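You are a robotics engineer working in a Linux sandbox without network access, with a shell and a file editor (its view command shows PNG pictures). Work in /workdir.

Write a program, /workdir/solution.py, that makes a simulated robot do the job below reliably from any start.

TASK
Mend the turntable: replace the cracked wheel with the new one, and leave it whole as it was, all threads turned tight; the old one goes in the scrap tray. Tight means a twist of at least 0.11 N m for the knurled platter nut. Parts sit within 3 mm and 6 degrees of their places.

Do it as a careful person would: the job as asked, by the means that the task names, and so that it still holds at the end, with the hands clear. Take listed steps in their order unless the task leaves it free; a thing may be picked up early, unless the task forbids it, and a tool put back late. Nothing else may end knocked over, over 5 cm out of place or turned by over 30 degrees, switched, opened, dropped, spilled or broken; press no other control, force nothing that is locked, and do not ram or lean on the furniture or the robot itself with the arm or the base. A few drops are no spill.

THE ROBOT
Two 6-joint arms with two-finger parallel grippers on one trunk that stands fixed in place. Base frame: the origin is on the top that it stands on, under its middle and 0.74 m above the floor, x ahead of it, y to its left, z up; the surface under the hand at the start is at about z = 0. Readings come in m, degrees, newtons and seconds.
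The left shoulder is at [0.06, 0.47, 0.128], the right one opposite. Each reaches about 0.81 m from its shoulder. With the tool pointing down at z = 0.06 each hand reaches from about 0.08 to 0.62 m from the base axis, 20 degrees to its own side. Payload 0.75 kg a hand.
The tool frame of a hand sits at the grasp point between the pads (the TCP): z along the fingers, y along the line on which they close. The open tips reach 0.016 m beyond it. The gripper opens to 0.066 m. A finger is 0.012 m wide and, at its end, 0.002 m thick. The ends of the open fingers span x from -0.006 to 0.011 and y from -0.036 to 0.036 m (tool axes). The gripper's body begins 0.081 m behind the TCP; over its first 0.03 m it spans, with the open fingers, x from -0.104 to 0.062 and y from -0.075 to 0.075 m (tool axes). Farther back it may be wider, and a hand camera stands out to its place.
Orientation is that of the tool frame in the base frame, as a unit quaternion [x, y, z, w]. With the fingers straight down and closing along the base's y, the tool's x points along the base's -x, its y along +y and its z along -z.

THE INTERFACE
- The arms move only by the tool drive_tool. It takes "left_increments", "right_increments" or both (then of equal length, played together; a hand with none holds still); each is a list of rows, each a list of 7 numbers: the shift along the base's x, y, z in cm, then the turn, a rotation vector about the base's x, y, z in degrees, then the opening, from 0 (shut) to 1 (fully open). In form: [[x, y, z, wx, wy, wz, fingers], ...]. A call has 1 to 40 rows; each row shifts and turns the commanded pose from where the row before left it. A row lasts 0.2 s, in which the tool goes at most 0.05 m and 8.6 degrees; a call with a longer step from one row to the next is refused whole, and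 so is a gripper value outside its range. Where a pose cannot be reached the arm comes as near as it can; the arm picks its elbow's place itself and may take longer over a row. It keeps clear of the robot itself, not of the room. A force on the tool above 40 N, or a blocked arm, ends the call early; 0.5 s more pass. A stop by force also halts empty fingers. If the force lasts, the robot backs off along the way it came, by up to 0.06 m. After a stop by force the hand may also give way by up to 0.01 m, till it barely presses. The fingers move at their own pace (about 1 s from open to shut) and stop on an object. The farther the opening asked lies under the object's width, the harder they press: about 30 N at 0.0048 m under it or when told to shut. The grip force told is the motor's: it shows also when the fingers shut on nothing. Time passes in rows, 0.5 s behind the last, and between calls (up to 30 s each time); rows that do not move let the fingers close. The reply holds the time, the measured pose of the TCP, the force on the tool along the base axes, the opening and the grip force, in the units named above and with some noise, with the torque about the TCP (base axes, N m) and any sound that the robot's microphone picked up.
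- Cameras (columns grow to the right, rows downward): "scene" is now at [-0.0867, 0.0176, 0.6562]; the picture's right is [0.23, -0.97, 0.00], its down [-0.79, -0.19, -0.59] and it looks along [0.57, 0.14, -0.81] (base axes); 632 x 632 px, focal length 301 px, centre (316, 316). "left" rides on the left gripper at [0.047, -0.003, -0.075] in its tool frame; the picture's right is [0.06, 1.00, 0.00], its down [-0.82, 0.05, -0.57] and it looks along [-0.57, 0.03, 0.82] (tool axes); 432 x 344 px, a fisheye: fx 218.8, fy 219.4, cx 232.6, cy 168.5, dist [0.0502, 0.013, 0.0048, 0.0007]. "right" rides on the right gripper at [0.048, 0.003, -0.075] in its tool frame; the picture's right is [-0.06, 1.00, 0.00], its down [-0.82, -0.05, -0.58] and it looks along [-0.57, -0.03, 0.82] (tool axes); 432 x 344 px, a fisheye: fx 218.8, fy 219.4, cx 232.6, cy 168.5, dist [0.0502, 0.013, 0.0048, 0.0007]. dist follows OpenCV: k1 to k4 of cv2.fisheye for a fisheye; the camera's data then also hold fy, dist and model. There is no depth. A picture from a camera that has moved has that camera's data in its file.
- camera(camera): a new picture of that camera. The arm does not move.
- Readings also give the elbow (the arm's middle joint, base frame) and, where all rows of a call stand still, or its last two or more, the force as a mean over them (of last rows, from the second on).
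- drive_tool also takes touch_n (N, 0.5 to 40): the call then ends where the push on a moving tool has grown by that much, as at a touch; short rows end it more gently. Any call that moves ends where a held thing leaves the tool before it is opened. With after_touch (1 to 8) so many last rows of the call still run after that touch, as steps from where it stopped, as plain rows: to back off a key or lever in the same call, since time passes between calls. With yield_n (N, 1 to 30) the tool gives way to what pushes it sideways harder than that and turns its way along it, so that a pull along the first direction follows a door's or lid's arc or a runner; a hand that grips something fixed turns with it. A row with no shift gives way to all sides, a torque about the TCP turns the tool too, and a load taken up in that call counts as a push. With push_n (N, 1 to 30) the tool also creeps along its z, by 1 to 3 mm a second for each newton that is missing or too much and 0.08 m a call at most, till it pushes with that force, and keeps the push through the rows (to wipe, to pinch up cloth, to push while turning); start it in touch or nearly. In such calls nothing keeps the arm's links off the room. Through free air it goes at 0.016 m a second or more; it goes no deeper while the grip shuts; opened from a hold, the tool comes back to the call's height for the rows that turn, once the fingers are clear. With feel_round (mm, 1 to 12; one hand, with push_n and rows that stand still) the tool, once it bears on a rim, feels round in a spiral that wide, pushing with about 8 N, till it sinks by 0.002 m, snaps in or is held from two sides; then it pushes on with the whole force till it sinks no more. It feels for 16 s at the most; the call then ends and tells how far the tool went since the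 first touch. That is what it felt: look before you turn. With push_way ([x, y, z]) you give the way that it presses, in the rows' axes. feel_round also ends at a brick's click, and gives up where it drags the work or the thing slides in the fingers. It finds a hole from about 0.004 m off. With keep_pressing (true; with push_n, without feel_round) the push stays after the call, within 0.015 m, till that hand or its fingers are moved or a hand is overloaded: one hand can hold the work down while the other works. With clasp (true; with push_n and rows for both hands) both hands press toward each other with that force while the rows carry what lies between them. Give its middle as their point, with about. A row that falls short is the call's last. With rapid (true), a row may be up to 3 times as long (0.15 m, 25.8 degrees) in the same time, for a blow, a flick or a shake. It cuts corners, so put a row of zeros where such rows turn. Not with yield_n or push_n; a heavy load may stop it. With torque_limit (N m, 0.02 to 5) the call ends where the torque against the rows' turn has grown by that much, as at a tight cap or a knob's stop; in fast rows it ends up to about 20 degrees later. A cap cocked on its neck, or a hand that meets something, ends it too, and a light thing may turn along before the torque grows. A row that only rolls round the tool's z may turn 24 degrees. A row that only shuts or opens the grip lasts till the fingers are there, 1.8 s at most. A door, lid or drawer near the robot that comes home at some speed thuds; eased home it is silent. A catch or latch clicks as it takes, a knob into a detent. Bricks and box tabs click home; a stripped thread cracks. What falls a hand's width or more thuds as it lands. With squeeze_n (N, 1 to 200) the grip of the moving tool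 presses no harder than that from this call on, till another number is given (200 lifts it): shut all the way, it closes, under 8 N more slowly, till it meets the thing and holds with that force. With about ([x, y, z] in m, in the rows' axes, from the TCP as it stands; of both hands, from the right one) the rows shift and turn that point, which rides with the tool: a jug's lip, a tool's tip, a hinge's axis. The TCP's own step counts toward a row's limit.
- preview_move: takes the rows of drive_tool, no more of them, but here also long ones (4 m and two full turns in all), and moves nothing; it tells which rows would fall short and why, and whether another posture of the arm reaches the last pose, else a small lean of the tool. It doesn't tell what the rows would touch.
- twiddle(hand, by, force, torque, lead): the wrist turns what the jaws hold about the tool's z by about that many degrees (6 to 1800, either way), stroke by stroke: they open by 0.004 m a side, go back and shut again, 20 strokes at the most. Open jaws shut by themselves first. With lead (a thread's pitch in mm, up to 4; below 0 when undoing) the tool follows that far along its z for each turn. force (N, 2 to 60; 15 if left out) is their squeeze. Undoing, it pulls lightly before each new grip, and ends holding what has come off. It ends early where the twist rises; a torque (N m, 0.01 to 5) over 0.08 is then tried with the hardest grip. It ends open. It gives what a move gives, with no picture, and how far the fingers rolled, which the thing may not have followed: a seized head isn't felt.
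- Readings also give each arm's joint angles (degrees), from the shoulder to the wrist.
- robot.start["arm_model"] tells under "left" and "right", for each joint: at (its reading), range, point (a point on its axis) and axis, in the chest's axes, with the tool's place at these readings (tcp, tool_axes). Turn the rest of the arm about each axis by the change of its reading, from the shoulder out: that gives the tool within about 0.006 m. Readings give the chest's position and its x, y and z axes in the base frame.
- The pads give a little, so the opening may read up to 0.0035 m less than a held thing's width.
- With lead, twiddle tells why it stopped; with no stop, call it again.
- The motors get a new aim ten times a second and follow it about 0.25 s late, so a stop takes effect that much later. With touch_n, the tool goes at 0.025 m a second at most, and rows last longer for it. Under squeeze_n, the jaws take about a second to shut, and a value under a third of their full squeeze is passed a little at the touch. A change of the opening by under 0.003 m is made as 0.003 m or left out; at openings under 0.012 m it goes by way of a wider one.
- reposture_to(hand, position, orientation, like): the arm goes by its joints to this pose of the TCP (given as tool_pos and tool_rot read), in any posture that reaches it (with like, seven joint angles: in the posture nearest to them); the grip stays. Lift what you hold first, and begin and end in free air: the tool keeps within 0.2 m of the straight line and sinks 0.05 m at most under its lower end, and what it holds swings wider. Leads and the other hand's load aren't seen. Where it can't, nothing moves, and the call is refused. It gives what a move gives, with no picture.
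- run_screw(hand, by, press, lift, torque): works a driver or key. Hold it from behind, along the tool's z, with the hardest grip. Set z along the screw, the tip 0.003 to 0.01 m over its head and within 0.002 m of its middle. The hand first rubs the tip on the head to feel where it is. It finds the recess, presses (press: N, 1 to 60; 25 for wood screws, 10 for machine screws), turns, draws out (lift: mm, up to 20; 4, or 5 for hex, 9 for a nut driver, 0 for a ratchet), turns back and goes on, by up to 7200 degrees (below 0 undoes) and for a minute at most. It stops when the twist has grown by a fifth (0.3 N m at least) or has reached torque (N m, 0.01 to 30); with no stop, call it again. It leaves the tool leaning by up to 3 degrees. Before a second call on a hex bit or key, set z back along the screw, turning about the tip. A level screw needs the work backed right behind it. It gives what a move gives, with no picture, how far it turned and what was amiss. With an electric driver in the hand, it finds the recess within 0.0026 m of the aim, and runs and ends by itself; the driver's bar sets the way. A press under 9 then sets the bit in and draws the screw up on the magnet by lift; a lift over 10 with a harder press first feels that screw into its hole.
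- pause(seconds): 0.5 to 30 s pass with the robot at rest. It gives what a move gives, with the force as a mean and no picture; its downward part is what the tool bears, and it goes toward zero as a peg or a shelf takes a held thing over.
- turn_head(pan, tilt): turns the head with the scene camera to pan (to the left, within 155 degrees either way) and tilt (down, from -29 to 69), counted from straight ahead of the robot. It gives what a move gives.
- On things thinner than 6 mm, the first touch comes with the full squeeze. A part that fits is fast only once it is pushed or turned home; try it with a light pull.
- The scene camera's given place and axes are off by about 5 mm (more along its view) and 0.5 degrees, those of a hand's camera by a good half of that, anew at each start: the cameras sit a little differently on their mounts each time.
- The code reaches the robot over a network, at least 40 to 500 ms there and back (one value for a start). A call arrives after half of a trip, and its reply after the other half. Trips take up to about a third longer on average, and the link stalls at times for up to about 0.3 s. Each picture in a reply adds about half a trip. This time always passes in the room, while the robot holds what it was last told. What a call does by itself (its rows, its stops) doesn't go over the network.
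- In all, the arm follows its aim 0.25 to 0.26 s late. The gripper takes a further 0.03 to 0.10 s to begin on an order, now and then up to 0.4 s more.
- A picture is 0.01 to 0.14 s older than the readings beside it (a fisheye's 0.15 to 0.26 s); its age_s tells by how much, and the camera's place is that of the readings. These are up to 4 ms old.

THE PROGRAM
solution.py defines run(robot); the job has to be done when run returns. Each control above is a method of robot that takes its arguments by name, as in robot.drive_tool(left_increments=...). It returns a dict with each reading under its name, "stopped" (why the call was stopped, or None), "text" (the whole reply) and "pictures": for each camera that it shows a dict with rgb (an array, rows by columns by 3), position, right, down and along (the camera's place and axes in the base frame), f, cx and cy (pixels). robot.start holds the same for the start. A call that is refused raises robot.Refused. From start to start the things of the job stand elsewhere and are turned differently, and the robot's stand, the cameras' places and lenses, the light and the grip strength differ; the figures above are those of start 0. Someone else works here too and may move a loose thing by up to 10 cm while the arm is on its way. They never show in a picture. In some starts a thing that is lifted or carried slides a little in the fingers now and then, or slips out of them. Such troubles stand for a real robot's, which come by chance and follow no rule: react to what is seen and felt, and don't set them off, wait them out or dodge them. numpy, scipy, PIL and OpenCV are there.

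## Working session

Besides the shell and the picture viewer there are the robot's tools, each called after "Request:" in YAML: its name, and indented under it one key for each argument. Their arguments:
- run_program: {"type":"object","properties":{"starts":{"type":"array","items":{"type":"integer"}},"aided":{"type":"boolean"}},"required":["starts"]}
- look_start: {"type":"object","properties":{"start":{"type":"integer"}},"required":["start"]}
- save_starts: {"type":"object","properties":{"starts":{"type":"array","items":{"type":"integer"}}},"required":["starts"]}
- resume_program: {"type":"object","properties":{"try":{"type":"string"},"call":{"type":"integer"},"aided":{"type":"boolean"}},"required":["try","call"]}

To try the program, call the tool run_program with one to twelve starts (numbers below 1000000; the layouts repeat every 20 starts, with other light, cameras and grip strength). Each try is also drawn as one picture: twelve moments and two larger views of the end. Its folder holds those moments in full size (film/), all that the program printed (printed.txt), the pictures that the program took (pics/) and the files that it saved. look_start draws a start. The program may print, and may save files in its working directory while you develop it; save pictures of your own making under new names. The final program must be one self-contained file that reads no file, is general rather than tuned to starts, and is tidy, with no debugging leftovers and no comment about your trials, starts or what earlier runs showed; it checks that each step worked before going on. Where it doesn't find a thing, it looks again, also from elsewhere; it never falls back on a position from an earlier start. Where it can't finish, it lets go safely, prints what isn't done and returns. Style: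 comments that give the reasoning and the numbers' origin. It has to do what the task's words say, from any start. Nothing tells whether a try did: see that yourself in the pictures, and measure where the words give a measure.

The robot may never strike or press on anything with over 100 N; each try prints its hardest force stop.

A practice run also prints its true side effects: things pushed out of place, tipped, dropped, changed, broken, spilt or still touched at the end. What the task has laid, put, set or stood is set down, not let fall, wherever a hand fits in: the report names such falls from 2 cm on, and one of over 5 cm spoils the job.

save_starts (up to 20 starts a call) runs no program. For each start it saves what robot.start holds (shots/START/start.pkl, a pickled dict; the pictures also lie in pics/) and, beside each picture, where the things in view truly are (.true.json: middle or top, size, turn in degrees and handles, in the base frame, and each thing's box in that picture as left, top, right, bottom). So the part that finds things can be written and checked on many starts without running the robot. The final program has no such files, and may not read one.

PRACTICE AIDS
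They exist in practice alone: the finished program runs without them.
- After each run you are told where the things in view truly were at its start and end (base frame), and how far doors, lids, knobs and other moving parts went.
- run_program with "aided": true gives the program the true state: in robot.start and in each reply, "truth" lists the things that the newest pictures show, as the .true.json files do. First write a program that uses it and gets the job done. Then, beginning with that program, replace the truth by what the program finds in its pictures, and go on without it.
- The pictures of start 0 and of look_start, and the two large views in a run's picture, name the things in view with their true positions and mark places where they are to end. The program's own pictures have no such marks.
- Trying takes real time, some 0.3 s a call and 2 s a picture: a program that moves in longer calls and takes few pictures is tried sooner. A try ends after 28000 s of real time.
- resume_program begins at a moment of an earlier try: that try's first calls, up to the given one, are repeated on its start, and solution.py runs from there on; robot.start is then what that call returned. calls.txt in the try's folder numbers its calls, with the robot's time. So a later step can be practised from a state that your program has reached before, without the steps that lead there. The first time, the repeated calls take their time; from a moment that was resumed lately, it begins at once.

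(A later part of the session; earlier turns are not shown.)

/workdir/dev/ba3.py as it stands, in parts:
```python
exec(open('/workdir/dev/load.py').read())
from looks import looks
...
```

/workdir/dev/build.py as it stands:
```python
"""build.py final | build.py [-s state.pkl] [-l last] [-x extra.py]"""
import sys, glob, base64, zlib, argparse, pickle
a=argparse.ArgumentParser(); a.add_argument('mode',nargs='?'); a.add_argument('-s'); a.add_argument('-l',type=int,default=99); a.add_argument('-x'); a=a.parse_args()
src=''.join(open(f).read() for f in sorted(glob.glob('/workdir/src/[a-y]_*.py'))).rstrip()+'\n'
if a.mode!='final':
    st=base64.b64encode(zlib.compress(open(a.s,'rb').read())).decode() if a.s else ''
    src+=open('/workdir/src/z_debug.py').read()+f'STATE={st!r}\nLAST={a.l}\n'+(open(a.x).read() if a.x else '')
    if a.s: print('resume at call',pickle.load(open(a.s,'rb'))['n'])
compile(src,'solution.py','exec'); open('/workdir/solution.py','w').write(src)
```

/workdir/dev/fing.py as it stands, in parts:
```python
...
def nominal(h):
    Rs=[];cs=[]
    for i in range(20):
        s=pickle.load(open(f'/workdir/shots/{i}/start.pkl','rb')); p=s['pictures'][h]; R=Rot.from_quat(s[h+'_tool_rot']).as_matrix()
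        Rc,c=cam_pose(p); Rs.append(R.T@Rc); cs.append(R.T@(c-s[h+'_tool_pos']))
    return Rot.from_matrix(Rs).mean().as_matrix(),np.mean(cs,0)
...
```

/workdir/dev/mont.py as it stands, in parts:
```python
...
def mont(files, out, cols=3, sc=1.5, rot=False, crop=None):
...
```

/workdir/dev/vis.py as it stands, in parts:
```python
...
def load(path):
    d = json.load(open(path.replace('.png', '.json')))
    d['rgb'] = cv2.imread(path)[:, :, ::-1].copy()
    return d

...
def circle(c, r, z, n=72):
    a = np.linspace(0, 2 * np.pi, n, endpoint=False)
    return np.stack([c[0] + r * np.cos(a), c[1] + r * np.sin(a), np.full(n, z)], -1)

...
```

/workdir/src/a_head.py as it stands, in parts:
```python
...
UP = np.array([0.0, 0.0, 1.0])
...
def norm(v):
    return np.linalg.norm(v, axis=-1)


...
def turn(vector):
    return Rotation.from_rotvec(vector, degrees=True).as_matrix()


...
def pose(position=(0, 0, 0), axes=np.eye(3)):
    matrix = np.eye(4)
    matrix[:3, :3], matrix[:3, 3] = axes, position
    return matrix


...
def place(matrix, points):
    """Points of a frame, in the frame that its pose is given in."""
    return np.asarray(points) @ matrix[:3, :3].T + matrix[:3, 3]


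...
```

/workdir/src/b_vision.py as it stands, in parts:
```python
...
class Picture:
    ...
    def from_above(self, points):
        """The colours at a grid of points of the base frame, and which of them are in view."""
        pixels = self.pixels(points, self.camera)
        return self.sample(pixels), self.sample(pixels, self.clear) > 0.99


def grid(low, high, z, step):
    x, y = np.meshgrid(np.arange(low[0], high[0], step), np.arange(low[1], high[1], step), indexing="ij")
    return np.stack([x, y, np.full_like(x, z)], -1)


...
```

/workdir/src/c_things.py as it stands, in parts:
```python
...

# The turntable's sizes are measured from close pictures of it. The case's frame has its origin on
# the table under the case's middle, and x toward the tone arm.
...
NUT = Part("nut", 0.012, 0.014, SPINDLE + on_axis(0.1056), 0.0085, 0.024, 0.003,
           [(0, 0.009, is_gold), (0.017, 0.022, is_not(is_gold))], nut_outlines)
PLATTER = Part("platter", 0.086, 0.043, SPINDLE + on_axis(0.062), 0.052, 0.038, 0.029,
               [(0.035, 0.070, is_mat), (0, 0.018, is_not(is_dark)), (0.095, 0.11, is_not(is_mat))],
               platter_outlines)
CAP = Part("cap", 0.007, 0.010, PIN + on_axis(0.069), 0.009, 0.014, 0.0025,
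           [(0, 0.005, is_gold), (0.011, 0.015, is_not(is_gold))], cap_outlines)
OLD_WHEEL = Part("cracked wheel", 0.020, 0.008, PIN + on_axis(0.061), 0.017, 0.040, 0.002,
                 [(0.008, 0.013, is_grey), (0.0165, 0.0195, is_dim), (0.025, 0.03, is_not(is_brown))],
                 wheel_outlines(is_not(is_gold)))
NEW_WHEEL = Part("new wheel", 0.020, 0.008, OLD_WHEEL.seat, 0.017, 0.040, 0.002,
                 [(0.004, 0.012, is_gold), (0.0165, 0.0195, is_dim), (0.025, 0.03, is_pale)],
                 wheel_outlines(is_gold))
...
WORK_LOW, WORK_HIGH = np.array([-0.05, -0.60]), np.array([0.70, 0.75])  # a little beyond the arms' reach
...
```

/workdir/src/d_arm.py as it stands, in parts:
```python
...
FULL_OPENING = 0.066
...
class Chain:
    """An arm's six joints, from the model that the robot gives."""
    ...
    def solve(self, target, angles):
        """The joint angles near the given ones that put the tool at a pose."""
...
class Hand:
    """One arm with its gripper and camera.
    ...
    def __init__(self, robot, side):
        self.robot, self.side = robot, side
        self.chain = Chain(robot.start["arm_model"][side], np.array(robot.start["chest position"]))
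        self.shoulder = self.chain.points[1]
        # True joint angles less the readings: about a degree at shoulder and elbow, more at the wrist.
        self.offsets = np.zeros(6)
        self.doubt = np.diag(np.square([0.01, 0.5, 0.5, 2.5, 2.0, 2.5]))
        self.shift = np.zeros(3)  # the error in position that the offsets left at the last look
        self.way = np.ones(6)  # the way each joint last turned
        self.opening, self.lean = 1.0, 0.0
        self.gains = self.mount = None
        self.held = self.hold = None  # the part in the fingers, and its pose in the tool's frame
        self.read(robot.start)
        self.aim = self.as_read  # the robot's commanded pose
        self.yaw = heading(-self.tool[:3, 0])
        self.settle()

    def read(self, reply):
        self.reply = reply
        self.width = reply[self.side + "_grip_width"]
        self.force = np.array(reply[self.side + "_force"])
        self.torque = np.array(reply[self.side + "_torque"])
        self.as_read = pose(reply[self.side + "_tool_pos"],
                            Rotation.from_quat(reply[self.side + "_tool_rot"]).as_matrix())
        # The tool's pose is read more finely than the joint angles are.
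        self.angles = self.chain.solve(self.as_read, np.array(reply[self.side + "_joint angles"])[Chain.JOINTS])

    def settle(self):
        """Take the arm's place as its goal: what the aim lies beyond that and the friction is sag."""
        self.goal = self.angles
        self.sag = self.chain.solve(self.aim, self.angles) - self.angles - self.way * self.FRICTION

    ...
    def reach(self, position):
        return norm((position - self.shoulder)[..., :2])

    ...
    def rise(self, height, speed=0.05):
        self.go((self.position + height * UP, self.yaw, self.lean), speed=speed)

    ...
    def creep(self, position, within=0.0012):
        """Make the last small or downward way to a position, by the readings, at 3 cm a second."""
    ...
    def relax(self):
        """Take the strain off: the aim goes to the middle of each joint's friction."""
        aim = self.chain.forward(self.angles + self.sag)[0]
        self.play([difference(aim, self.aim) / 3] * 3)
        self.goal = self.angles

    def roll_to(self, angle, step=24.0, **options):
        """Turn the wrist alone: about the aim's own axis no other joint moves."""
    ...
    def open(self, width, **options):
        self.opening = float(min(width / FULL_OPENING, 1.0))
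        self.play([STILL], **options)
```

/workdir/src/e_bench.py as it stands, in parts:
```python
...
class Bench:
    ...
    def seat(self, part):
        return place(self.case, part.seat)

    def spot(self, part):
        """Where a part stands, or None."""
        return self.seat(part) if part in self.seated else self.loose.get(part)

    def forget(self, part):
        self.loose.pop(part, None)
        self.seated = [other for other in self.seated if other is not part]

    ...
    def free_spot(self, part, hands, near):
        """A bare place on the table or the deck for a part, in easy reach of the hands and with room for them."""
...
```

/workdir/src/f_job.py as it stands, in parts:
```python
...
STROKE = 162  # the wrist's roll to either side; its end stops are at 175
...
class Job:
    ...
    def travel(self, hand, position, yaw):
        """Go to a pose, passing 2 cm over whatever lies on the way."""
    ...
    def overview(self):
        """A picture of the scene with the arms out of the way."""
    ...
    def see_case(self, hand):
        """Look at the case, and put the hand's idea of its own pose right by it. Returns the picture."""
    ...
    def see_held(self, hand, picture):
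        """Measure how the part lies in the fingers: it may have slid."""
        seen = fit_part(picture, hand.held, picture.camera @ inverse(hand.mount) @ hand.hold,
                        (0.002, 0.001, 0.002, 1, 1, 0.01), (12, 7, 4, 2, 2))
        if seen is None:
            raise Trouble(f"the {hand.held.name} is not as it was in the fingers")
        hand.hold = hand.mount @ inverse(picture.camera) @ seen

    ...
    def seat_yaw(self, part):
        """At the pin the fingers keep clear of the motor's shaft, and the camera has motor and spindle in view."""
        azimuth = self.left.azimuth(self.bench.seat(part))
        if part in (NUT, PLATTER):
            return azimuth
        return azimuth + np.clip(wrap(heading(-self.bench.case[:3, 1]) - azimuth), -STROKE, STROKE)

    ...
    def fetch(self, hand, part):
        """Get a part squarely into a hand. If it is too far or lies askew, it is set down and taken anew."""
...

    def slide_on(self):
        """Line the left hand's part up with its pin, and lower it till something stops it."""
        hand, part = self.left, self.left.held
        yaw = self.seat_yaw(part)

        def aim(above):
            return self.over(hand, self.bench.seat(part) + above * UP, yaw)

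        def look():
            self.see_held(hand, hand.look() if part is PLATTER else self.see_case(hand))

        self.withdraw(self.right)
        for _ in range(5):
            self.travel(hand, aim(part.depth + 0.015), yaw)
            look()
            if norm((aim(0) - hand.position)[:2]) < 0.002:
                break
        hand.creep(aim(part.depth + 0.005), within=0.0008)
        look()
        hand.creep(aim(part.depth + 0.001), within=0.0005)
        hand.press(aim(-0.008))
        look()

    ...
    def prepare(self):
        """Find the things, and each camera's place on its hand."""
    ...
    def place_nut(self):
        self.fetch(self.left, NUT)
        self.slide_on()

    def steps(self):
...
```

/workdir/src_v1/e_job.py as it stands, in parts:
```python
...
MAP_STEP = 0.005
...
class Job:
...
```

View /workdir/start0/pics/000_scene.png

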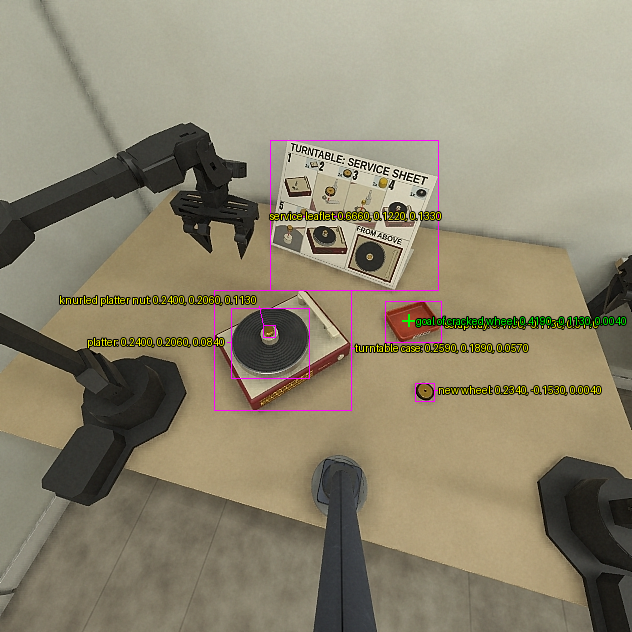

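```bash
cd /workdir && cat dev/load.py dev/tr.sh dev/lay.py dev/mont.py dev/looks.py; python3 dev/lay.py; ls runs
```

```text
import sys, glob, pickle, json
sys.path.insert(0,'/workdir/dev')
exec(''.join(open(f).read() for f in sorted(glob.glob('/workdir/src/[a-y]_*.py'))))
from mont import mont
np.set_printoptions(precision=2,suppress=True,linewidth=200)
def drawo(pic,cam,outs,sc=2,reach=None,im=None):
    if im is None: im=cv2.resize(np.clip(pic.rgb[:,:,::-1],0,255).astype(np.uint8),None,fx=sc,fy=sc,interpolation=cv2.INTER_CUBIC)
    for o in outs:
        for u in (pic.pixels(o.points,cam)+.5)*sc-.5:
            if np.abs(u).max()<5000: cv2.circle(im,(int(round(u[0])),int(round(u[1]))),1,(255,0,255),-1)
        if reach:
            for u in (find_edges(pic,cam,o,reach)[1]+.5)*sc-.5: cv2.circle(im,(int(round(u[0])),int(round(u[1]))),1,(0,255,0),-1)
    return im
def loadpic(path):
    d=json.load(open(path.replace('.png','.json'))); d['rgb']=cv2.imread(path)[:,:,::-1].copy(); return d
#!/bin/bash
# tr.sh run start from to : compact trace between step numbers
sed -n "/===== $3 /,/===== ${4:-99} /p" /workdir/runs/$1_start$2/trace.txt | sed -E 's/_run_code\///; s/ +/ /g; s/\[ /[/g; s/ \]/]/g; s/, /,/g' | cut -c1-${W:-200}
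import json,glob,numpy as np
def truth(s):
    T={}
    for f in glob.glob(f'/workdir/shots/{s}/pics/*.true.json'):
        d=json.load(open(f)); d=[v for v in d.values() if isinstance(v,list)][0]
        for t in d:
            if 'centre' in t: T[t['name']]=t
    return T
if __name__=='__main__':
  L=np.array([.06,.47]);R=np.array([.06,-.47]); np.set_printoptions(precision=2,suppress=True)
  for s in range(20):
    T=truth(s)
    c=T['turntable case']; lf=T.get('service leaflet',dict(centre=[np.nan]*3,yaw=0)); n=np.array(c['centre'][:2])-.026*np.array([np.cos(np.radians(c['yaw'])),np.sin(np.radians(c['yaw']))]); g=lambda k:np.array(T[k]['centre'][:2]) if k in T else np.full(2,np.nan); w=g('new wheel'); tr=g('scrap tray')
    y=np.radians(lf['yaw']); loc=lambda p: np.array([[np.cos(y),np.sin(y)],[-np.sin(y),np.cos(y)]])@(p-np.array(lf['centre'][:2]))+[0,.0965]
    D=lambda p:np.array([np.linalg.norm(p-L),np.linalg.norm(p-R)])
    print(s,c['centre'][:2],c['yaw'],D(n),'leaf',lf['centre'][:2],lf['yaw'],'nut',loc(n),'wheel',w,loc(w),D(w),'tray',tr,loc(tr),D(tr))
import sys, cv2, numpy as np, glob
def mont(files, out, cols=3, sc=1.5, rot=False, crop=None):
    ims=[]
    for f in files:
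        im=cv2.imread(f) if isinstance(f,str) else f
        if crop: im=im[crop[1]:crop[3],crop[0]:crop[2]]
        if rot: im=im[::-1,::-1]
        im=cv2.resize(im,None,fx=sc,fy=sc,interpolation=cv2.INTER_CUBIC)
        if isinstance(f,str): cv2.putText(im,f.split('/')[-1][:-4],(4,16),0,0.5,(0,255,0),1)
        ims.append(im)
    h=max(i.shape[0] for i in ims); w=max(i.shape[1] for i in ims)
    ims=[cv2.copyMakeBorder(i,0,h-i.shape[0],0,w-i.shape[1],0) for i in ims]
    while len(ims)%cols: ims.append(np.zeros_like(ims[0]))
    cv2.imwrite(out,np.vstack([np.hstack(ims[i:i+cols]) for i in range(0,len(ims),cols)]))
if __name__=='__main__':
    import argparse
    a=argparse.ArgumentParser(); a.add_argument('files',nargs='+'); a.add_argument('-o',default='/workdir/pics/m.png'); a.add_argument('-c',type=int,default=3); a.add_argument('-s',type=float,default=1.5); a.add_argument('-r',action='store_true'); a.add_argument('-k',type=int,nargs=4)
    a=a.parse_args(); mont(a.files,a.o,a.c,a.s,a.r,a.k)
"""pairs Hand.look records of a run with its picture files"""
import re,glob,pickle,os
def looks(run,G):
    L=pickle.load(open(f'/workdir/runs/{run}/looks.pkl','rb'))
    cams=[(int(m[1]),m[2],m[3]) for m in (re.match(r'\s*(\d+) cam (\w+) (\S*)',l) for l in open(f'/workdir/runs/{run}/trace.txt')) if m]
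    files=[f for f in sorted(glob.glob(f'/workdir/runs/{run}/pics/*.png'),key=lambda f:int(os.path.basename(f).split('_')[0])) if not os.path.basename(f).startswith('000_')]
    # align from the end for resumed runs
    for off in range(len(files)-len(cams)+1):
        if all(f.endswith(f'_{c[1]}.png') for f,c in zip(files[off:],cams)) and (off==0 and cams[0][0]<8 or len(files)-len(cams)-off in (0,2)): break
    out={}
    for (n,side,who),f in zip(cams,files[off:]):
        if n in L:
            d=dict(L[n]); p=G['Picture'](G['loadpic'](f),d['gains']); p.camera=d['camera'].copy()
            np=G['np'];cv2=G['cv2']
            for corners in G['on_fingers'](G['FINGER_COVER'],d['width']):
                border=np.linspace(corners,np.roll(corners,-1,axis=0),6,axis=1).reshape(-1,3)
                border=[np.round(p.pixels(border,d['mount'])).astype(np.int32)]
                cv2.fillPoly(p.clear,border,0); cv2.polylines(p.clear,border,True,0,3)
            d.update(pic=p,file=f,who=who); out[n]=d
    return out
0 [0.259, 0.189] -43.0 [0.32 0.7 ] leaf [0.666, 0.122] -104.0 nut [ 0.02 -0.34] wheel [ 0.23 -0.15] [ 0.37 -0.26] [0.65 0.36] tray [ 0.42 -0.11] [ 0.29 -0.09] [0.68 0.51]
1 [0.215, 0.178] -61.0 [0.3  0.69] leaf [0.503, 0.102] -92.0 nut [-0.09 -0.21] wheel [ 0.15 -0.07] [ 0.19 -0.25] [0.55 0.41] tray [ 0.28 -0.17] [ 0.27 -0.12] [0.67 0.37]
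2 [0.258, 0.226] -87.0 [0.29 0.75] leaf [0.579, 0.154] -83.0 nut [-0.14 -0.21] wheel [ 0.19 -0.05] [ 0.15 -0.31] [0.54 0.44] tray [nan nan] [nan nan] [nan nan]
3 [0.389, 0.087] -84.0 [0.48 0.67] leaf [0.662, 0.108] -86.0 nut [-0.02 -0.18] wheel [ 0.17 -0.15] [ 0.23 -0.41] [0.63 0.34] tray [ 0.36 -0.17] [ 0.25 -0.23] [0.7  0.42]
4 [0.292, 0.24] -67.0 [0.3  0.77] leaf [nan, nan] 0 nut [nan nan] wheel [0.32 0.01] [nan nan] [0.53 0.54] tray [ 0.39 -0.16] [nan nan] [0.71 0.45]
5 [0.26, 0.121] -85.0 [0.38 0.65] leaf [0.651, 0.155] -82.0 nut [-0.05 -0.29] wheel [ 0.26 -0.19] [ 0.29 -0.34] [0.69 0.34] tray [ 0.43 -0.1 ] [ 0.22 -0.16] [0.68 0.52]
6 [0.295, 0.064] -94.0 [0.45 0.61] leaf [0.602, -0.111] -90.0 nut [-0.2  -0.21] wheel [ 0.16 -0.18] [ 0.06 -0.34] [0.65 0.31] tray [ 0.33 -0.2 ] [ 0.09 -0.18] [0.72 0.38]
7 [0.184, 0.233] -73.0 [0.24 0.74] leaf [nan, nan] 0 nut [nan nan] wheel [ 0.16 -0.1 ] [nan nan] [0.58 0.38] tray [ 0.3  -0.11] [nan nan] [0.63 0.44]
8 [0.27, 0.054] -142.0 [0.46 0.59] leaf [0.591, 0.052] -92.0 nut [-0.01 -0.2 ] wheel [ 0.26 -0.29] [ 0.36 -0.22] [0.79 0.27] tray [ 0.38 -0.28] [ 0.34 -0.1 ] [0.82 0.37]
9 [0.343, 0.222] -79.0 [0.36 0.77] leaf [0.602, 0.214] -92.0 nut [-0.02 -0.17] wheel [0.32 0.02] [ 0.21 -0.18] [0.52 0.55] tray [ 0.44 -0.08] [ 0.3  -0.06] [0.67 0.54]
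10 [0.361, 0.172] -52.0 [0.4  0.72] leaf [0.675, 0.055] -91.0 nut [-0.13 -0.24] wheel [ 0.17 -0.09] [ 0.15 -0.4 ] [0.57 0.4 ] tray [ 0.37 -0.21] [ 0.27 -0.2 ] [0.75 0.41]
11 [0.386, 0.093] -87.0 [0.48 0.67] leaf [0.645, -0.043] -87.0 nut [-0.18 -0.16] wheel [ 0.33 -0.13] [ 0.07 -0.22] [0.66 0.43] tray [ 0.18 -0.07] [-0.   -0.37] [0.55 0.42]
12 [0.274, 0.234] -123.0 [0.31 0.76] leaf [0.587, 0.222] -94.0 nut [-0.01 -0.2 ] wheel [ 0.14 -0.08] [ 0.33 -0.32] [0.56 0.4 ] tray [nan nan] [nan nan] [nan nan]
13 [0.281, 0.156] -156.0 [0.39 0.68] leaf [0.596, 0.045] -99.0 nut [-0.07 -0.21] wheel [ 0.31 -0.07] [ 0.15 -0.17] [0.59 0.47] tray [ 0.34 -0.2 ] [ 0.29 -0.12] [0.73 0.39]
14 [0.219, 0.142] -103.0 [0.34 0.66] leaf [0.644, 0.123] -88.0 nut [-0.06 -0.32] wheel [ 0.29 -0.15] [ 0.27 -0.27] [0.66 0.39] tray [ 0.42 -0.11] [ 0.23 -0.14] [0.68 0.51]
15 [0.252, 0.259] -126.0 [0.28 0.78] leaf [0.58, 0.194] -83.0 nut [-0.12 -0.2 ] wheel [0.35 0.06] [ 0.11 -0.15] [0.5 0.6] tray [nan nan] [nan nan] [nan nan]
16 [0.18, 0.015] -95.0 [0.45 0.53] leaf [0.45, 0.112] -103.0 nut [ 0.13 -0.15] wheel [ 0.12 -0.19] [ 0.36 -0.16] [0.66 0.29] tray [ 0.3  -0.26] [0.4  0.04] [0.77 0.32]
17 [0.263, 0.265] -75.0 [0.27 0.79] leaf [0.562, 0.21] -85.0 nut [-0.11 -0.2 ] wheel [ 0.4  -0.01] [ 0.2  -0.08] [0.59 0.57] tray [ 0.28 -0.12] [ 0.31 -0.21] [0.63 0.41]
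18 [0.248, 0.111] -65.0 [0.38 0.63] leaf [0.64, 0.113] -98.0 nut [ 0.03 -0.31] wheel [0.45 0.05] [ 0.09 -0.09] [0.57 0.65] tray [ 0.36 -0.17] [ 0.32 -0.14] [0.71 0.42]
19 [0.295, 0.174] -65.0 [0.35 0.7 ] leaf [0.619, 0.02] -76.0 nut [-0.25 -0.19] wheel [ 0.23 -0.17] [ 0.09 -0.33] [0.66 0.34] tray [ 0.35 -0.1 ] [ 0.05 -0.19] [0.63 0.47]
002_start0
003_start0
004_start0
005_start0
006_start1
006_start13
006_start2
006_start3
006_start5
006_start8
007_start20
007_start24
007_start26
007_start31
008_start0
008_start15
008_start16
008_start5
009_start0
009_start5
010_start5
011_start0
011_start16
011_start17
011_start5
```

```bash
cd /workdir && cat > dev/fake.py <<'EOF'
# kinematic stand-in for the robot: catches plain bugs before a real try
exec(open('/workdir/dev/load.py').read())
class Fake:
    class Refused(Exception): pass
    def __init__(s,i):
        s.start=pickle.load(open(f'/workdir/shots/{i}/start.pkl','rb')); s.r=dict(s.start); s.t=0
        s.ch={h:Chain(s.start['arm_model'][h],np.array(s.start['chest position'])) for h in('left','right')}
    def drive_tool(s,left_increments=None,right_increments=None,**kw):
        h='left' if left_increments else 'right'; rows=left_increments or right_increments
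        T=pose(s.r[h+'_tool_pos'],Rotation.from_quat(s.r[h+'_tool_rot']).as_matrix()); q=np.array(s.r[h+'_joint angles'])[Chain.JOINTS]
        for r in rows:
            assert norm(np.array(r[:3]))<=5 and norm(np.array(r[3:6]))<=24.01
            T=pose(T[:3,3]+np.array(r[:3])/100,turn(r[3:6])@T[:3,:3]); q=s.ch[h].solve(T,q); s.t+=.2
        s.t+=.8; s.r=dict(s.r); s.r.update({h+'_tool_pos':T[:3,3],h+'_tool_rot':Rotation.from_matrix(T[:3,:3]).as_quat(),h+'_joint angles':np.insert(q,2,0),h+'_grip_width':r[6]*.066,'time':s.t,'stopped':None})
        return s.r
    def camera(s,camera): return dict(pictures=s.start['pictures'])
    def turn_head(s,**k): return s.r
    def reposture_to(s,**k): return s.r
if __name__=='__main__':
    import time
    ims=[]
    for i in range(20):
        R=Fake(i); j=Job(R); Hand.calibrate=lambda s:None
        t0=time.time(); j.prepare(); b=j.bench; L=j.left
        j.travel(L,b.spot(NUT)+0.075*UP,j.seat_yaw(NUT))
        sp={}
        def park(p,near,hands=None):
            b.forget(p); s=b.free_spot(p,hands or [L],near); b.loose[p]=s; sp[p]=s
        park(NUT,(b.seat(NUT)+L.shoulder+[.25,0,0])/2); park(PLATTER,L.shoulder+[.28,0,0]); park(CAP,place(b.case,[-.085,.05,0]))
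        park(OLD_WHEEL,np.array([.26,0,0]),j.hands)
        print(i,*[(p.name,(s*1000).round().tolist(),round(L.reach(s),2)) for p,s in sp.items()],round(j.right.reach(sp[OLD_WHEEL]),2),'new',b.loose.get(NEW_WHEEL),b.tray is not None,round(time.time()-t0,1))
        p=j.overview(); im=np.clip(p.from_above(grid(WORK_LOW,WORK_HIGH,0,MAP_STEP))[0][:,:,::-1],0,255).astype(np.uint8).copy(); im[b.tall==0,0]=255
        im=cv2.resize(im,None,fx=2,fy=2)
        px=lambda s:tuple(int(v) for v in ((s[:2]-WORK_LOW)/MAP_STEP*2)[::-1])
        for p,s in sp.items(): cv2.circle(im,px(s),int(p.radius/MAP_STEP*2),(0,255,0),1)
        cv2.polylines(im,[np.array([px(place(b.case,[x*.13,y*.1,0])) for x,y in((1,1),(1,-1),(-1,-1),(-1,1))])],True,(0,255,255))
        ims.append(np.ascontiguousarray(im[::-1,::-1]))
    mont(ims,'pics/m.png',4,.85)
EOF
python3 dev/fake.py
```

```text
0 ('nut', [320.0, 380.0, 0.0], np.float64(0.27)) ('platter', [355.0, 505.0, 0.0], np.float64(0.3)) ('cap', [225.0, 280.0, 58.0], np.float64(0.25)) ('cracked wheel', [190.0, -10.0, 0.0], np.float64(0.5)) 0.48 new [ 0.23 -0.16  0.  ] True 1.4
1 ('nut', [320.0, 390.0, 0.0], np.float64(0.27)) ('platter', [360.0, 515.0, 0.0], np.float64(0.3)) ('cap', [225.0, 275.0, 58.0], np.float64(0.26)) ('cracked wheel', [280.0, -30.0, 0.0], np.float64(0.55)) 0.49 new [ 0.16 -0.08  0.  ] True 1.4
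2 ('nut', [300.0, 435.0, 0.0], np.float64(0.24)) ('platter', [395.0, 525.0, 0.0], np.float64(0.34)) ('cap', [305.0, 315.0, 58.0], np.float64(0.29)) ('cracked wheel', [235.0, 10.0, 0.0], np.float64(0.49)) 0.51 new [ 0.19 -0.04  0.  ] True 1.4
3 ('nut', [350.0, 295.0, 0.0], np.float64(0.34)) ('platter', [345.0, 470.0, 0.0], np.float64(0.28)) ('cap', [430.0, 180.0, 58.0], np.float64(0.47)) ('cracked wheel', [220.0, 5.0, 0.0], np.float64(0.49)) 0.5 new [ 0.18 -0.15  0.  ] True 1.4
4 ('nut', [300.0, 460.0, 0.0], np.float64(0.24)) ('platter', [395.0, 550.0, 0.0], np.float64(0.34)) ('cap', [295.0, 340.0, 58.0], np.float64(0.27)) ('cracked wheel', [230.0, 0.0, 0.0], np.float64(0.5)) 0.5 new [0.32 0.01 0.  ] True 1.4
5 ('nut', [280.0, 320.0, 0.0], np.float64(0.27)) ('platter', [340.0, 470.0, 0.0], np.float64(0.28)) ('cap', [295.0, 210.0, 58.0], np.float64(0.35)) ('cracked wheel', [135.0, -75.0, 0.0], np.float64(0.55)) 0.4 new [ 0.26 -0.19  0.  ] True 1.5
6 ('nut', [305.0, 285.0, 0.0], np.float64(0.31)) ('platter', [350.0, 470.0, 0.0], np.float64(0.29)) ('cap', [355.0, 155.0, 58.0], np.float64(0.43)) ('cracked wheel', [245.0, 45.0, 58.0], np.float64(0.46)) 0.55 new [ 0.17 -0.17  0.  ] True 1.5
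7 ('nut', [325.0, 390.0, 0.0], np.float64(0.28)) ('platter', [340.0, 520.0, 0.0], np.float64(0.28)) ('cap', [230.0, 300.0, 58.0], np.float64(0.24)) ('cracked wheel', [215.0, 0.0, 0.0], np.float64(0.49)) 0.5 new [ 0.16 -0.1   0.  ] True 1.4
8 ('nut', [295.0, 275.0, 0.0], np.float64(0.31)) ('platter', [345.0, 470.0, 0.0], np.float64(0.29)) ('cap', [360.0, 70.0, 58.0], np.float64(0.5)) ('cracked wheel', [270.0, -5.0, 58.0], np.float64(0.52)) 0.51 new [ 0.26 -0.29  0.  ] True 1.4
9 ('nut', [305.0, 415.0, 0.0], np.float64(0.25)) ('platter', [375.0, 525.0, 0.0], np.float64(0.32)) ('cap', [380.0, 320.0, 58.0], np.float64(0.35)) ('cracked wheel', [230.0, 0.0, 0.0], np.float64(0.5)) 0.5 new [0.33 0.02 0.  ] True 1.4
10 ('nut', [300.0, 370.0, 0.0], np.float64(0.26)) ('platter', [350.0, 490.0, 0.0], np.float64(0.29)) ('cap', [350.0, 270.0, 58.0], np.float64(0.35)) ('cracked wheel', [230.0, 0.0, 0.0], np.float64(0.5)) 0.5 new [ 0.18 -0.09  0.  ] True 1.4
11 ('nut', [345.0, 295.0, 0.0], np.float64(0.33)) ('platter', [340.0, 470.0, 0.0], np.float64(0.28)) ('cap', [430.0, 180.0, 58.0], np.float64(0.47)) ('cracked wheel', [215.0, 35.0, 0.0], np.float64(0.46)) 0.53 new [ 0.33 -0.13  0.  ] True 1.4
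12 ('nut', [335.0, 475.0, 0.0], np.float64(0.28)) ('platter', [405.0, 585.0, 0.0], np.float64(0.36)) ('cap', [370.0, 285.0, 58.0], np.float64(0.36)) ('cracked wheel', [165.0, 10.0, 0.0], np.float64(0.47)) 0.49 new [ 0.15 -0.07  0.  ] True 1.3
13 ('nut', [300.0, 350.0, 0.0], np.float64(0.27)) ('platter', [355.0, 470.0, 0.0], np.float64(0.3)) ('cap', [385.0, 150.0, 58.0], np.float64(0.46)) ('cracked wheel', [175.0, -45.0, 0.0], np.float64(0.53)) 0.44 new [ 0.31 -0.06  0.  ] True 1.4
14 ('nut', [270.0, 345.0, 0.0], np.float64(0.24)) ('platter', [345.0, 470.0, 0.0], np.float64(0.29)) ('cap', [290.0, 220.0, 58.0], np.float64(0.34)) ('cracked wheel', [180.0, -55.0, 0.0], np.float64(0.54)) 0.43 new [ 0.29 -0.15  0.  ] True 1.4
15 ('nut', [365.0, 465.0, 0.0], np.float64(0.31)) ('platter', [330.0, 590.0, 0.0], np.float64(0.3)) ('cap', [340.0, 305.0, 58.0], np.float64(0.32)) ('cracked wheel', [300.0, -20.0, 0.0], np.float64(0.55)) 0.51 new [0.35 0.07 0.  ] True 1.5
16 ('nut', [250.0, 260.0, 0.0], np.float64(0.28)) ('platter', [350.0, 510.0, 0.0], np.float64(0.29)) ('cap', [240.0, 100.0, 58.0], np.float64(0.41)) ('cracked wheel', [235.0, -10.0, 58.0], np.float64(0.51)) 0.49 new [ 0.13 -0.18  0.  ] True 1.5
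17 ('nut', [300.0, 485.0, 0.0], np.float64(0.24)) ('platter', [390.0, 580.0, 0.0], np.float64(0.35)) ('cap', [295.0, 365.0, 58.0], np.float64(0.26)) ('cracked wheel', [230.0, 0.0, 0.0], np.float64(0.5)) 0.5 new [ 0.41 -0.    0.  ] True 1.5
18 ('nut', [265.0, 340.0, 0.0], np.float64(0.24)) ('platter', [350.0, 470.0, 0.0], np.float64(0.29)) ('cap', [260.0, 215.0, 58.0], np.float64(0.32)) ('cracked wheel', [215.0, 60.0, 58.0], np.float64(0.44)) 0.55 new [0.45 0.06 0.  ] True 1.4
19 ('nut', [290.0, 395.0, 0.0], np.float64(0.24)) ('platter', [360.0, 505.0, 0.0], np.float64(0.3)) ('cap', [315.0, 280.0, 58.0], np.float64(0.32)) ('cracked wheel', [195.0, -5.0, 0.0], np.float64(0.49)) 0.48 new [ 0.25 -0.16  0.  ] True 1.5
```

View /workdir/pics/m.png

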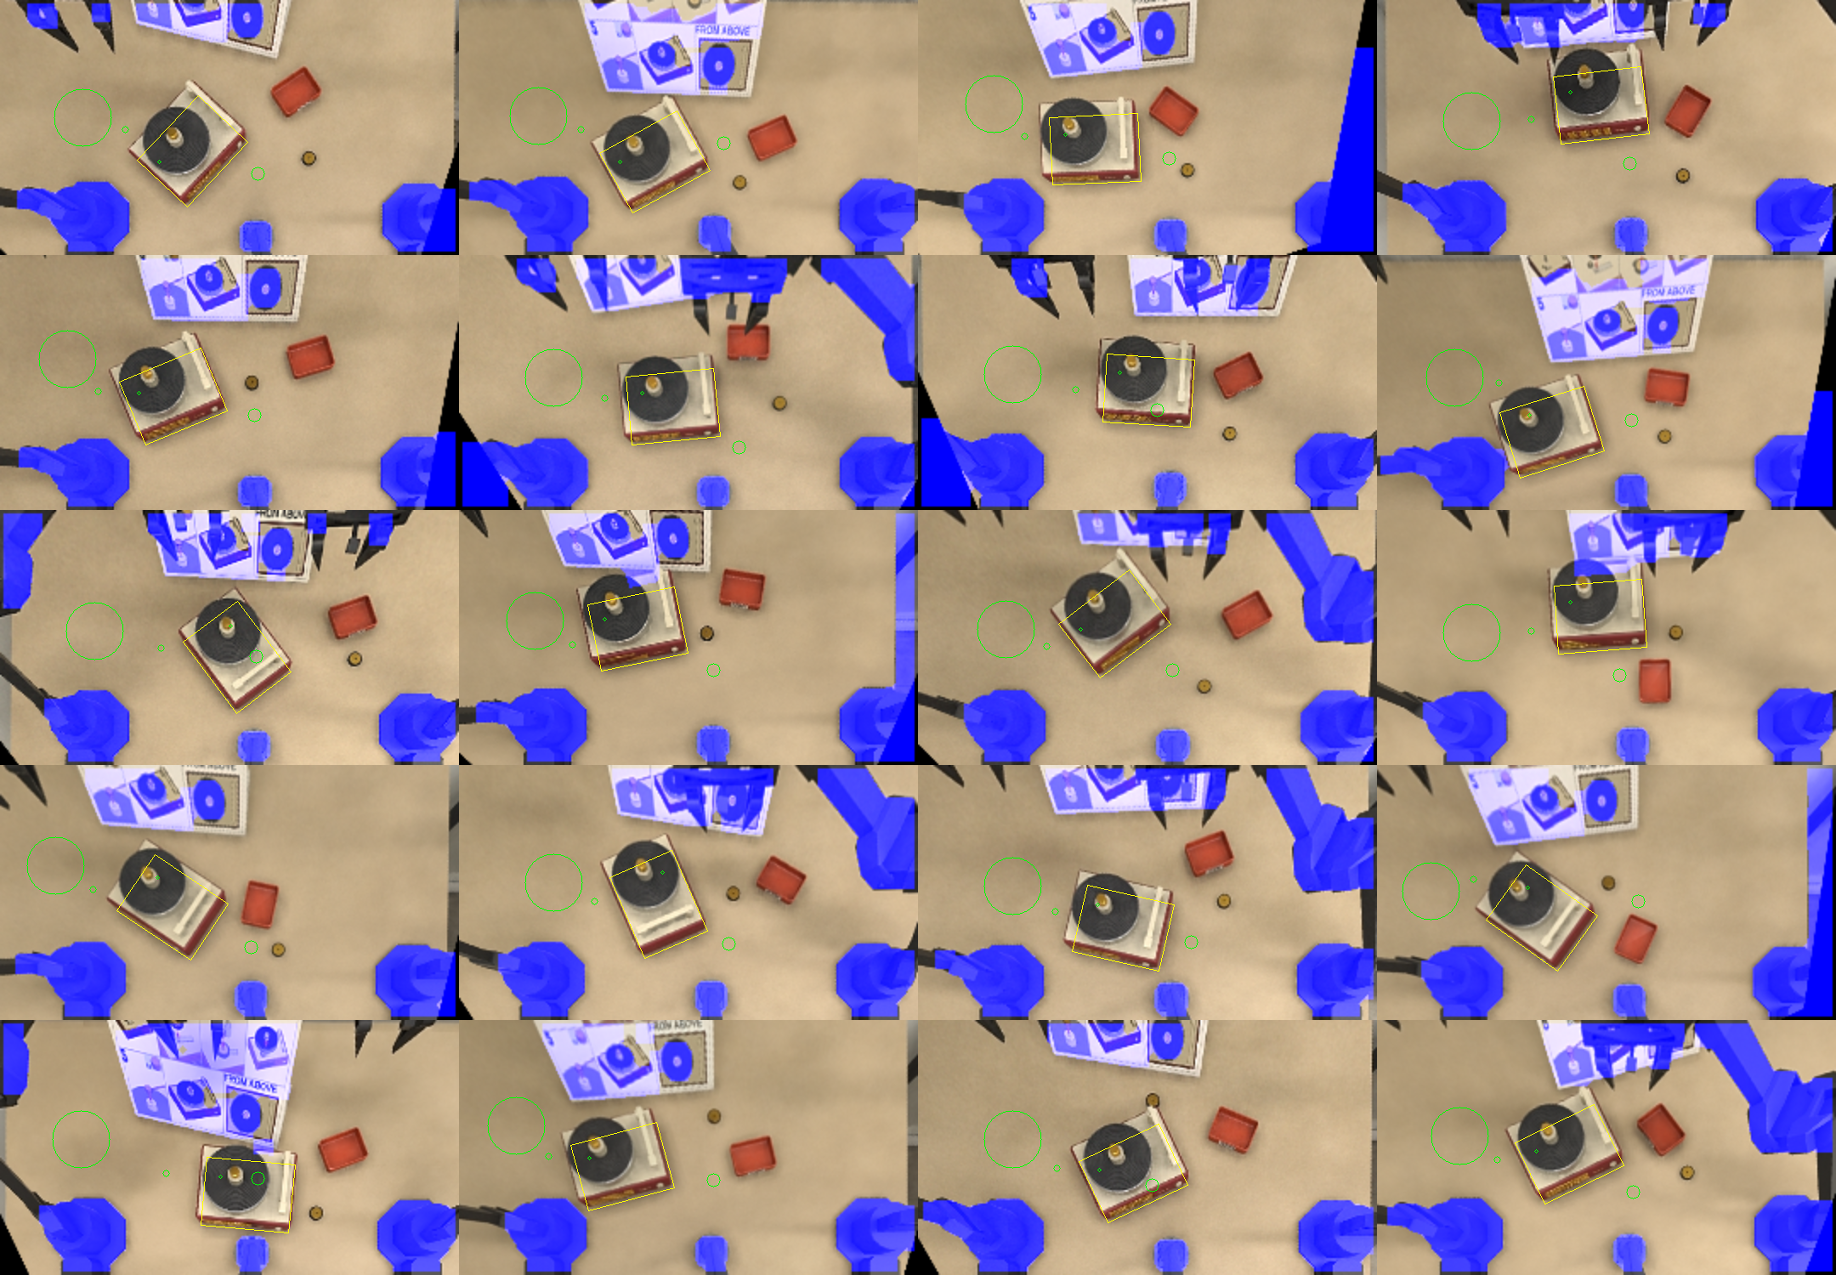

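```bash
cd /workdir && python3 - <<'EOF'
s=open('src/f_job.py').read()
s=s.replace('''    def slide_on(self):
        """Line the left hand's part up with its pin, and lower it till something stops it."""
        hand, part = self.left, self.left.held
        yaw = self.seat_yaw(part)
''','''    def slide_on(self, roll=0):
        """Line the left hand's part up with its pin, and lower it till something stops it."""
        hand, part = self.left, self.left.held
        yaw = self.seat_yaw(part) + roll
''')
s=s.replace('''        self.fetch(self.left, NUT)
        self.slide_on()
''','''        self.fetch(self.left, NUT)
        self.slide_on(STROKE)
''')
open('src/f_job.py','w').write(s)
EOF
cat > dev/x_nut.py <<'EOF'
def extra(job):
    h = job.left
    def strokes(a, n=6):
        for t in np.linspace(h.roll, a, n + 1)[1:]: h.roll_to(t)
    strokes(-STROKE, 3)
    job.see_held(h, job.see_case(h))
    for k in range(8):
        h.relax()
        h.open(NUT.width + 0.010); h.held = None
        h.roll_to(STROKE)
        if k % 2: h.creep(h.position - 0.0018 * UP)
        h.open(0, squeeze_n=8)
        strokes(-STROKE, 3 if k > 3 else 1)
        job.see_case(h)
    h.open(NUT.width + 0.010)
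    h.roll_to(0)
    h.read(h.robot.twiddle(hand='left', by=150, torque=0.16, lead=1))
    job.see_case(h)
    h.aim = h.as_read; h.settle(); h.opening = h.width / FULL_OPENING
    h.rise(0.03)
    job.overview()
EOF
python3 dev/build.py -x dev/x_nut.py
```

```text
(no output)
```

Request:
run_program:
  starts: [0,5,8,16,17,18]
  aided: true

```text
start 0: the program ran to its end; ended at 635 s after 326 calls; force stops 0; side effects: none; picture: runs/012_start0/film.png
truly, at the start (base frame, m): turntable case middle [0.259, 0.189, 0.057], turned -43.0 degrees; new wheel middle [0.234, -0.153, 0.004], turned 145.0 degrees; platter middle [0.24, 0.206, 0.084], turned -43.0 degrees; knurled platter nut middle [0.24, 0.206, 0.113], turned -43.0 degrees; scrap tray top [0.419, -0.113, 0.004], turned -56.0 degrees; scrap tray middle [0.419, -0.113, 0.011], turned -56.0 degrees; service leaflet middle [0.666, 0.122, 0.133], turned -104.0 degrees
truly, at the end (base frame, m): turntable case middle [0.259, 0.189, 0.057], turned -43.0 degrees; new wheel middle [0.234, -0.153, 0.004], turned 145.0 degrees; platter middle [0.367, 0.516, 0.022], turned 23.0 degrees; wheel cap middle [0.231, 0.283, 0.063], turned -170.0 degrees; knurled platter nut middle [0.315, 0.394, 0.007], turned -130.0 degrees; cracked wheel middle [0.416, -0.115, 0.008], turned -53.0 degrees; scrap tray top [0.42, -0.112, 0.004], turned -56.0 degrees; scrap tray middle [0.42, -0.112, 0.011], turned -56.0 degrees
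trouble 4 201 the cracked wheel is not in the tray
trouble 4 264 the cracked wheel is nowhere in sight
trouble 4 324 the cracked wheel is not where it was
FAILED Trouble('the cracked wheel is not where it was')

start 5: the program ran to its end; ended at 560 s after 339 calls; force stops 0; side effects: singles idler is still touched; singles clip is still touched; picture: runs/012_start5/film.png
truly, at the start (base frame, m): turntable case middle [0.26, 0.121, 0.057], turned -85.0 degrees; new wheel middle [0.261, -0.193, 0.004], turned -26.0 degrees; platter middle [0.257, 0.147, 0.084], turned -85.0 degrees; knurled platter nut middle [0.257, 0.147, 0.113], turned -85.0 degrees; scrap tray top [0.431, -0.101, 0.004], turned -90.0 degrees; scrap tray middle [0.431, -0.101, 0.011], turned -90.0 degrees; service leaflet middle [0.651, 0.155, 0.133], turned -82.0 degrees
truly, at the end (base frame, m): turntable case middle [0.259, 0.122, 0.057], turned -85.0 degrees; new wheel middle [0.207, 0.18, 0.065], turned -125.0 degrees; platter middle [0.345, 0.471, 0.022], turned -26.0 degrees; wheel cap middle [0.207, 0.18, 0.074], turned -84.0 degrees; knurled platter nut middle [0.284, 0.321, 0.007], turned -82.0 degrees; cracked wheel middle [0.427, -0.104, 0.008], turned -41.0 degrees; scrap tray top [0.431, -0.101, 0.004], turned -90.0 degrees; scrap tray middle [0.431, -0.101, 0.011], turned -90.0 degrees; service leaflet middle [0.651, 0.155, 0.133], turned -82.0 degrees
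trouble 5 223 the new wheel does not go down its pin
trouble 5 243 the new wheel does not go down its pin
trouble 6 288 the cap is not as it was in the fingers
trouble 6 310 the cap is not as it was in the fingers
trouble 6 337 the cap is not as it was in the fingers
FAILED Trouble('the cap is not as it was in the fingers')

start 8: the program ran to its end; ended at 475 s after 273 calls; force stops 0; side effects: none; picture: runs/012_start8/film.png
truly, at the start (base frame, m): turntable case middle [0.27, 0.054, 0.057], turned -142.0 degrees; new wheel middle [0.263, -0.293, 0.004], turned -149.0 degrees; platter middle [0.291, 0.07, 0.084], turned -142.0 degrees; knurled platter nut middle [0.291, 0.07, 0.113], turned -142.0 degrees; scrap tray top [0.378, -0.281, 0.004], turned -71.0 degrees; scrap tray middle [0.378, -0.281, 0.011], turned -71.0 degrees; service leaflet middle [0.591, 0.052, 0.133], turned -92.0 degrees
truly, at the end (base frame, m): turntable case middle [0.27, 0.054, 0.057], turned -142.0 degrees; new wheel middle [0.263, -0.293, 0.004], turned -149.0 degrees; platter middle [0.345, 0.473, 0.022], turned -104.0 degrees; wheel cap middle [0.362, 0.073, 0.063], turned 68.0 degrees; knurled platter nut middle [0.3, 0.28, 0.007], turned 108.0 degrees; cracked wheel middle [0.376, -0.278, 0.008], turned -85.0 degrees; scrap tray top [0.378, -0.281, 0.004], turned -71.0 degrees; scrap tray middle [0.378, -0.281, 0.011], turned -71.0 degrees; service leaflet middle [0.591, 0.052, 0.133], turned -92.0 degrees
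trouble 1 30 the fingers missed the nut
trouble 4 230 the cracked wheel is not in the tray
trouble 4 251 the cracked wheel is not where it was
trouble 4 271 the cracked wheel is not where it was
FAILED Trouble('the cracked wheel is not where it was')

start 16: the program ran to its end; ended at 532 s after 305 calls; force stops 0; side effects: none; picture: runs/012_start16/film.png
truly, at the start (base frame, m): turntable case middle [0.18, 0.015, 0.057], turned -95.0 degrees; new wheel middle [0.123, -0.186, 0.004], turned 3.0 degrees; platter middle [0.182, 0.041, 0.084], turned -95.0 degrees; knurled platter nut middle [0.182, 0.041, 0.113], turned -95.0 degrees; scrap tray top [0.301, -0.26, 0.004], turned 111.0 degrees; service leaflet middle [0.45, 0.112, 0.133], turned -103.0 degrees; scrap tray middle [0.301, -0.26, 0.011], turned 111.0 degrees
truly, at the end (base frame, m): turntable case middle [0.18, 0.015, 0.057], turned -95.0 degrees; new wheel middle [0.123, -0.186, 0.004], turned 3.0 degrees; platter middle [0.342, 0.51, 0.022], turned -7.0 degrees; wheel cap middle [0.236, 0.094, 0.063], turned -3.0 degrees; knurled platter nut middle [0.242, 0.255, 0.007], turned -170.0 degrees; cracked wheel middle [0.299, -0.256, 0.008], turned 125.0 degrees; scrap tray top [0.301, -0.26, 0.004], turned 111.0 degrees; scrap tray middle [0.301, -0.26, 0.011], turned 111.0 degrees; service leaflet middle [0.45, 0.112, 0.133], turned -103.0 degrees
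trouble 4 171 the cracked wheel is not in the tray
trouble 4 239 the cracked wheel is nowhere in sight
trouble 4 303 the cracked wheel is nowhere in sight
FAILED Trouble('the cracked wheel is nowhere in sight')

start 17: the program ran to its end; ended at 507 s after 303 calls; force stops 0; side effects: singles idler is still touched; picture: runs/012_start17/film.png
truly, at the start (base frame, m): turntable case middle [0.263, 0.265, 0.057], turned -75.0 degrees; new wheel middle [0.403, -0.009, 0.004], turned -168.0 degrees; platter middle [0.257, 0.29, 0.084], turned -75.0 degrees; knurled platter nut middle [0.257, 0.29, 0.113], turned -75.0 degrees; scrap tray top [0.281, -0.121, 0.004], turned -77.0 degrees; service leaflet middle [0.562, 0.21, 0.133], turned -85.0 degrees; scrap tray middle [0.281, -0.121, 0.011], turned -77.0 degrees
truly, at the end (base frame, m): turntable case middle [0.263, 0.265, 0.057], turned -75.0 degrees; new wheel middle [0.202, 0.313, 0.078], turned 118.0 degrees; platter middle [0.375, 0.579, 0.022], turned -20.0 degrees; wheel cap middle [0.288, 0.357, 0.063], turned 180.0 degrees; knurled platter nut middle [0.292, 0.476, 0.007], turned 143.0 degrees; cracked wheel middle [0.28, -0.119, 0.008], turned -32.0 degrees; scrap tray top [0.281, -0.121, 0.004], turned -77.0 degrees; service leaflet middle [0.562, 0.21, 0.133], turned -85.0 degrees; scrap tray middle [0.281, -0.121, 0.011], turned -77.0 degrees
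trouble 5 264 the new wheel does not go down its pin
trouble 5 282 the new wheel does not go down its pin
trouble 5 301 the new wheel does not go down its pin
FAILED Trouble('the new wheel does not go down its pin')

start 18: the program ran to its end; ended at 553 s after 332 calls; force stops 0; side effects: none; picture: runs/012_start18/film.png
truly, at the start (base frame, m): turntable case middle [0.248, 0.111, 0.057], turned -65.0 degrees; new wheel middle [0.445, 0.053, 0.004], turned 56.0 degrees; platter middle [0.237, 0.135, 0.084], turned -65.0 degrees; knurled platter nut middle [0.237, 0.135, 0.113], turned -65.0 degrees; scrap tray top [0.357, -0.174, 0.004], turned -112.0 degrees; scrap tray middle [0.357, -0.174, 0.011], turned -112.0 degrees; service leaflet middle [0.64, 0.113, 0.133], turned -98.0 degrees
truly, at the end (base frame, m): turntable case middle [0.248, 0.111, 0.057], turned -65.0 degrees; new wheel middle [0.445, 0.053, 0.004], turned 56.0 degrees; platter middle [0.338, 0.465, 0.022], turned -4.0 degrees; wheel cap middle [0.255, 0.21, 0.063], turned 150.0 degrees; knurled platter nut middle [0.271, 0.34, 0.007], turned -164.0 degrees; cracked wheel middle [0.355, -0.174, 0.008], turned -97.0 degrees; scrap tray top [0.356, -0.175, 0.004], turned -112.0 degrees; scrap tray middle [0.356, -0.175, 0.011], turned -112.0 degrees
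trouble 4 204 the cracked wheel is not in the tray
trouble 4 267 the cracked wheel is nowhere in sight
trouble 4 330 the cracked wheel is nowhere in sight
FAILED Trouble('the cracked wheel is nowhere in sight')
```

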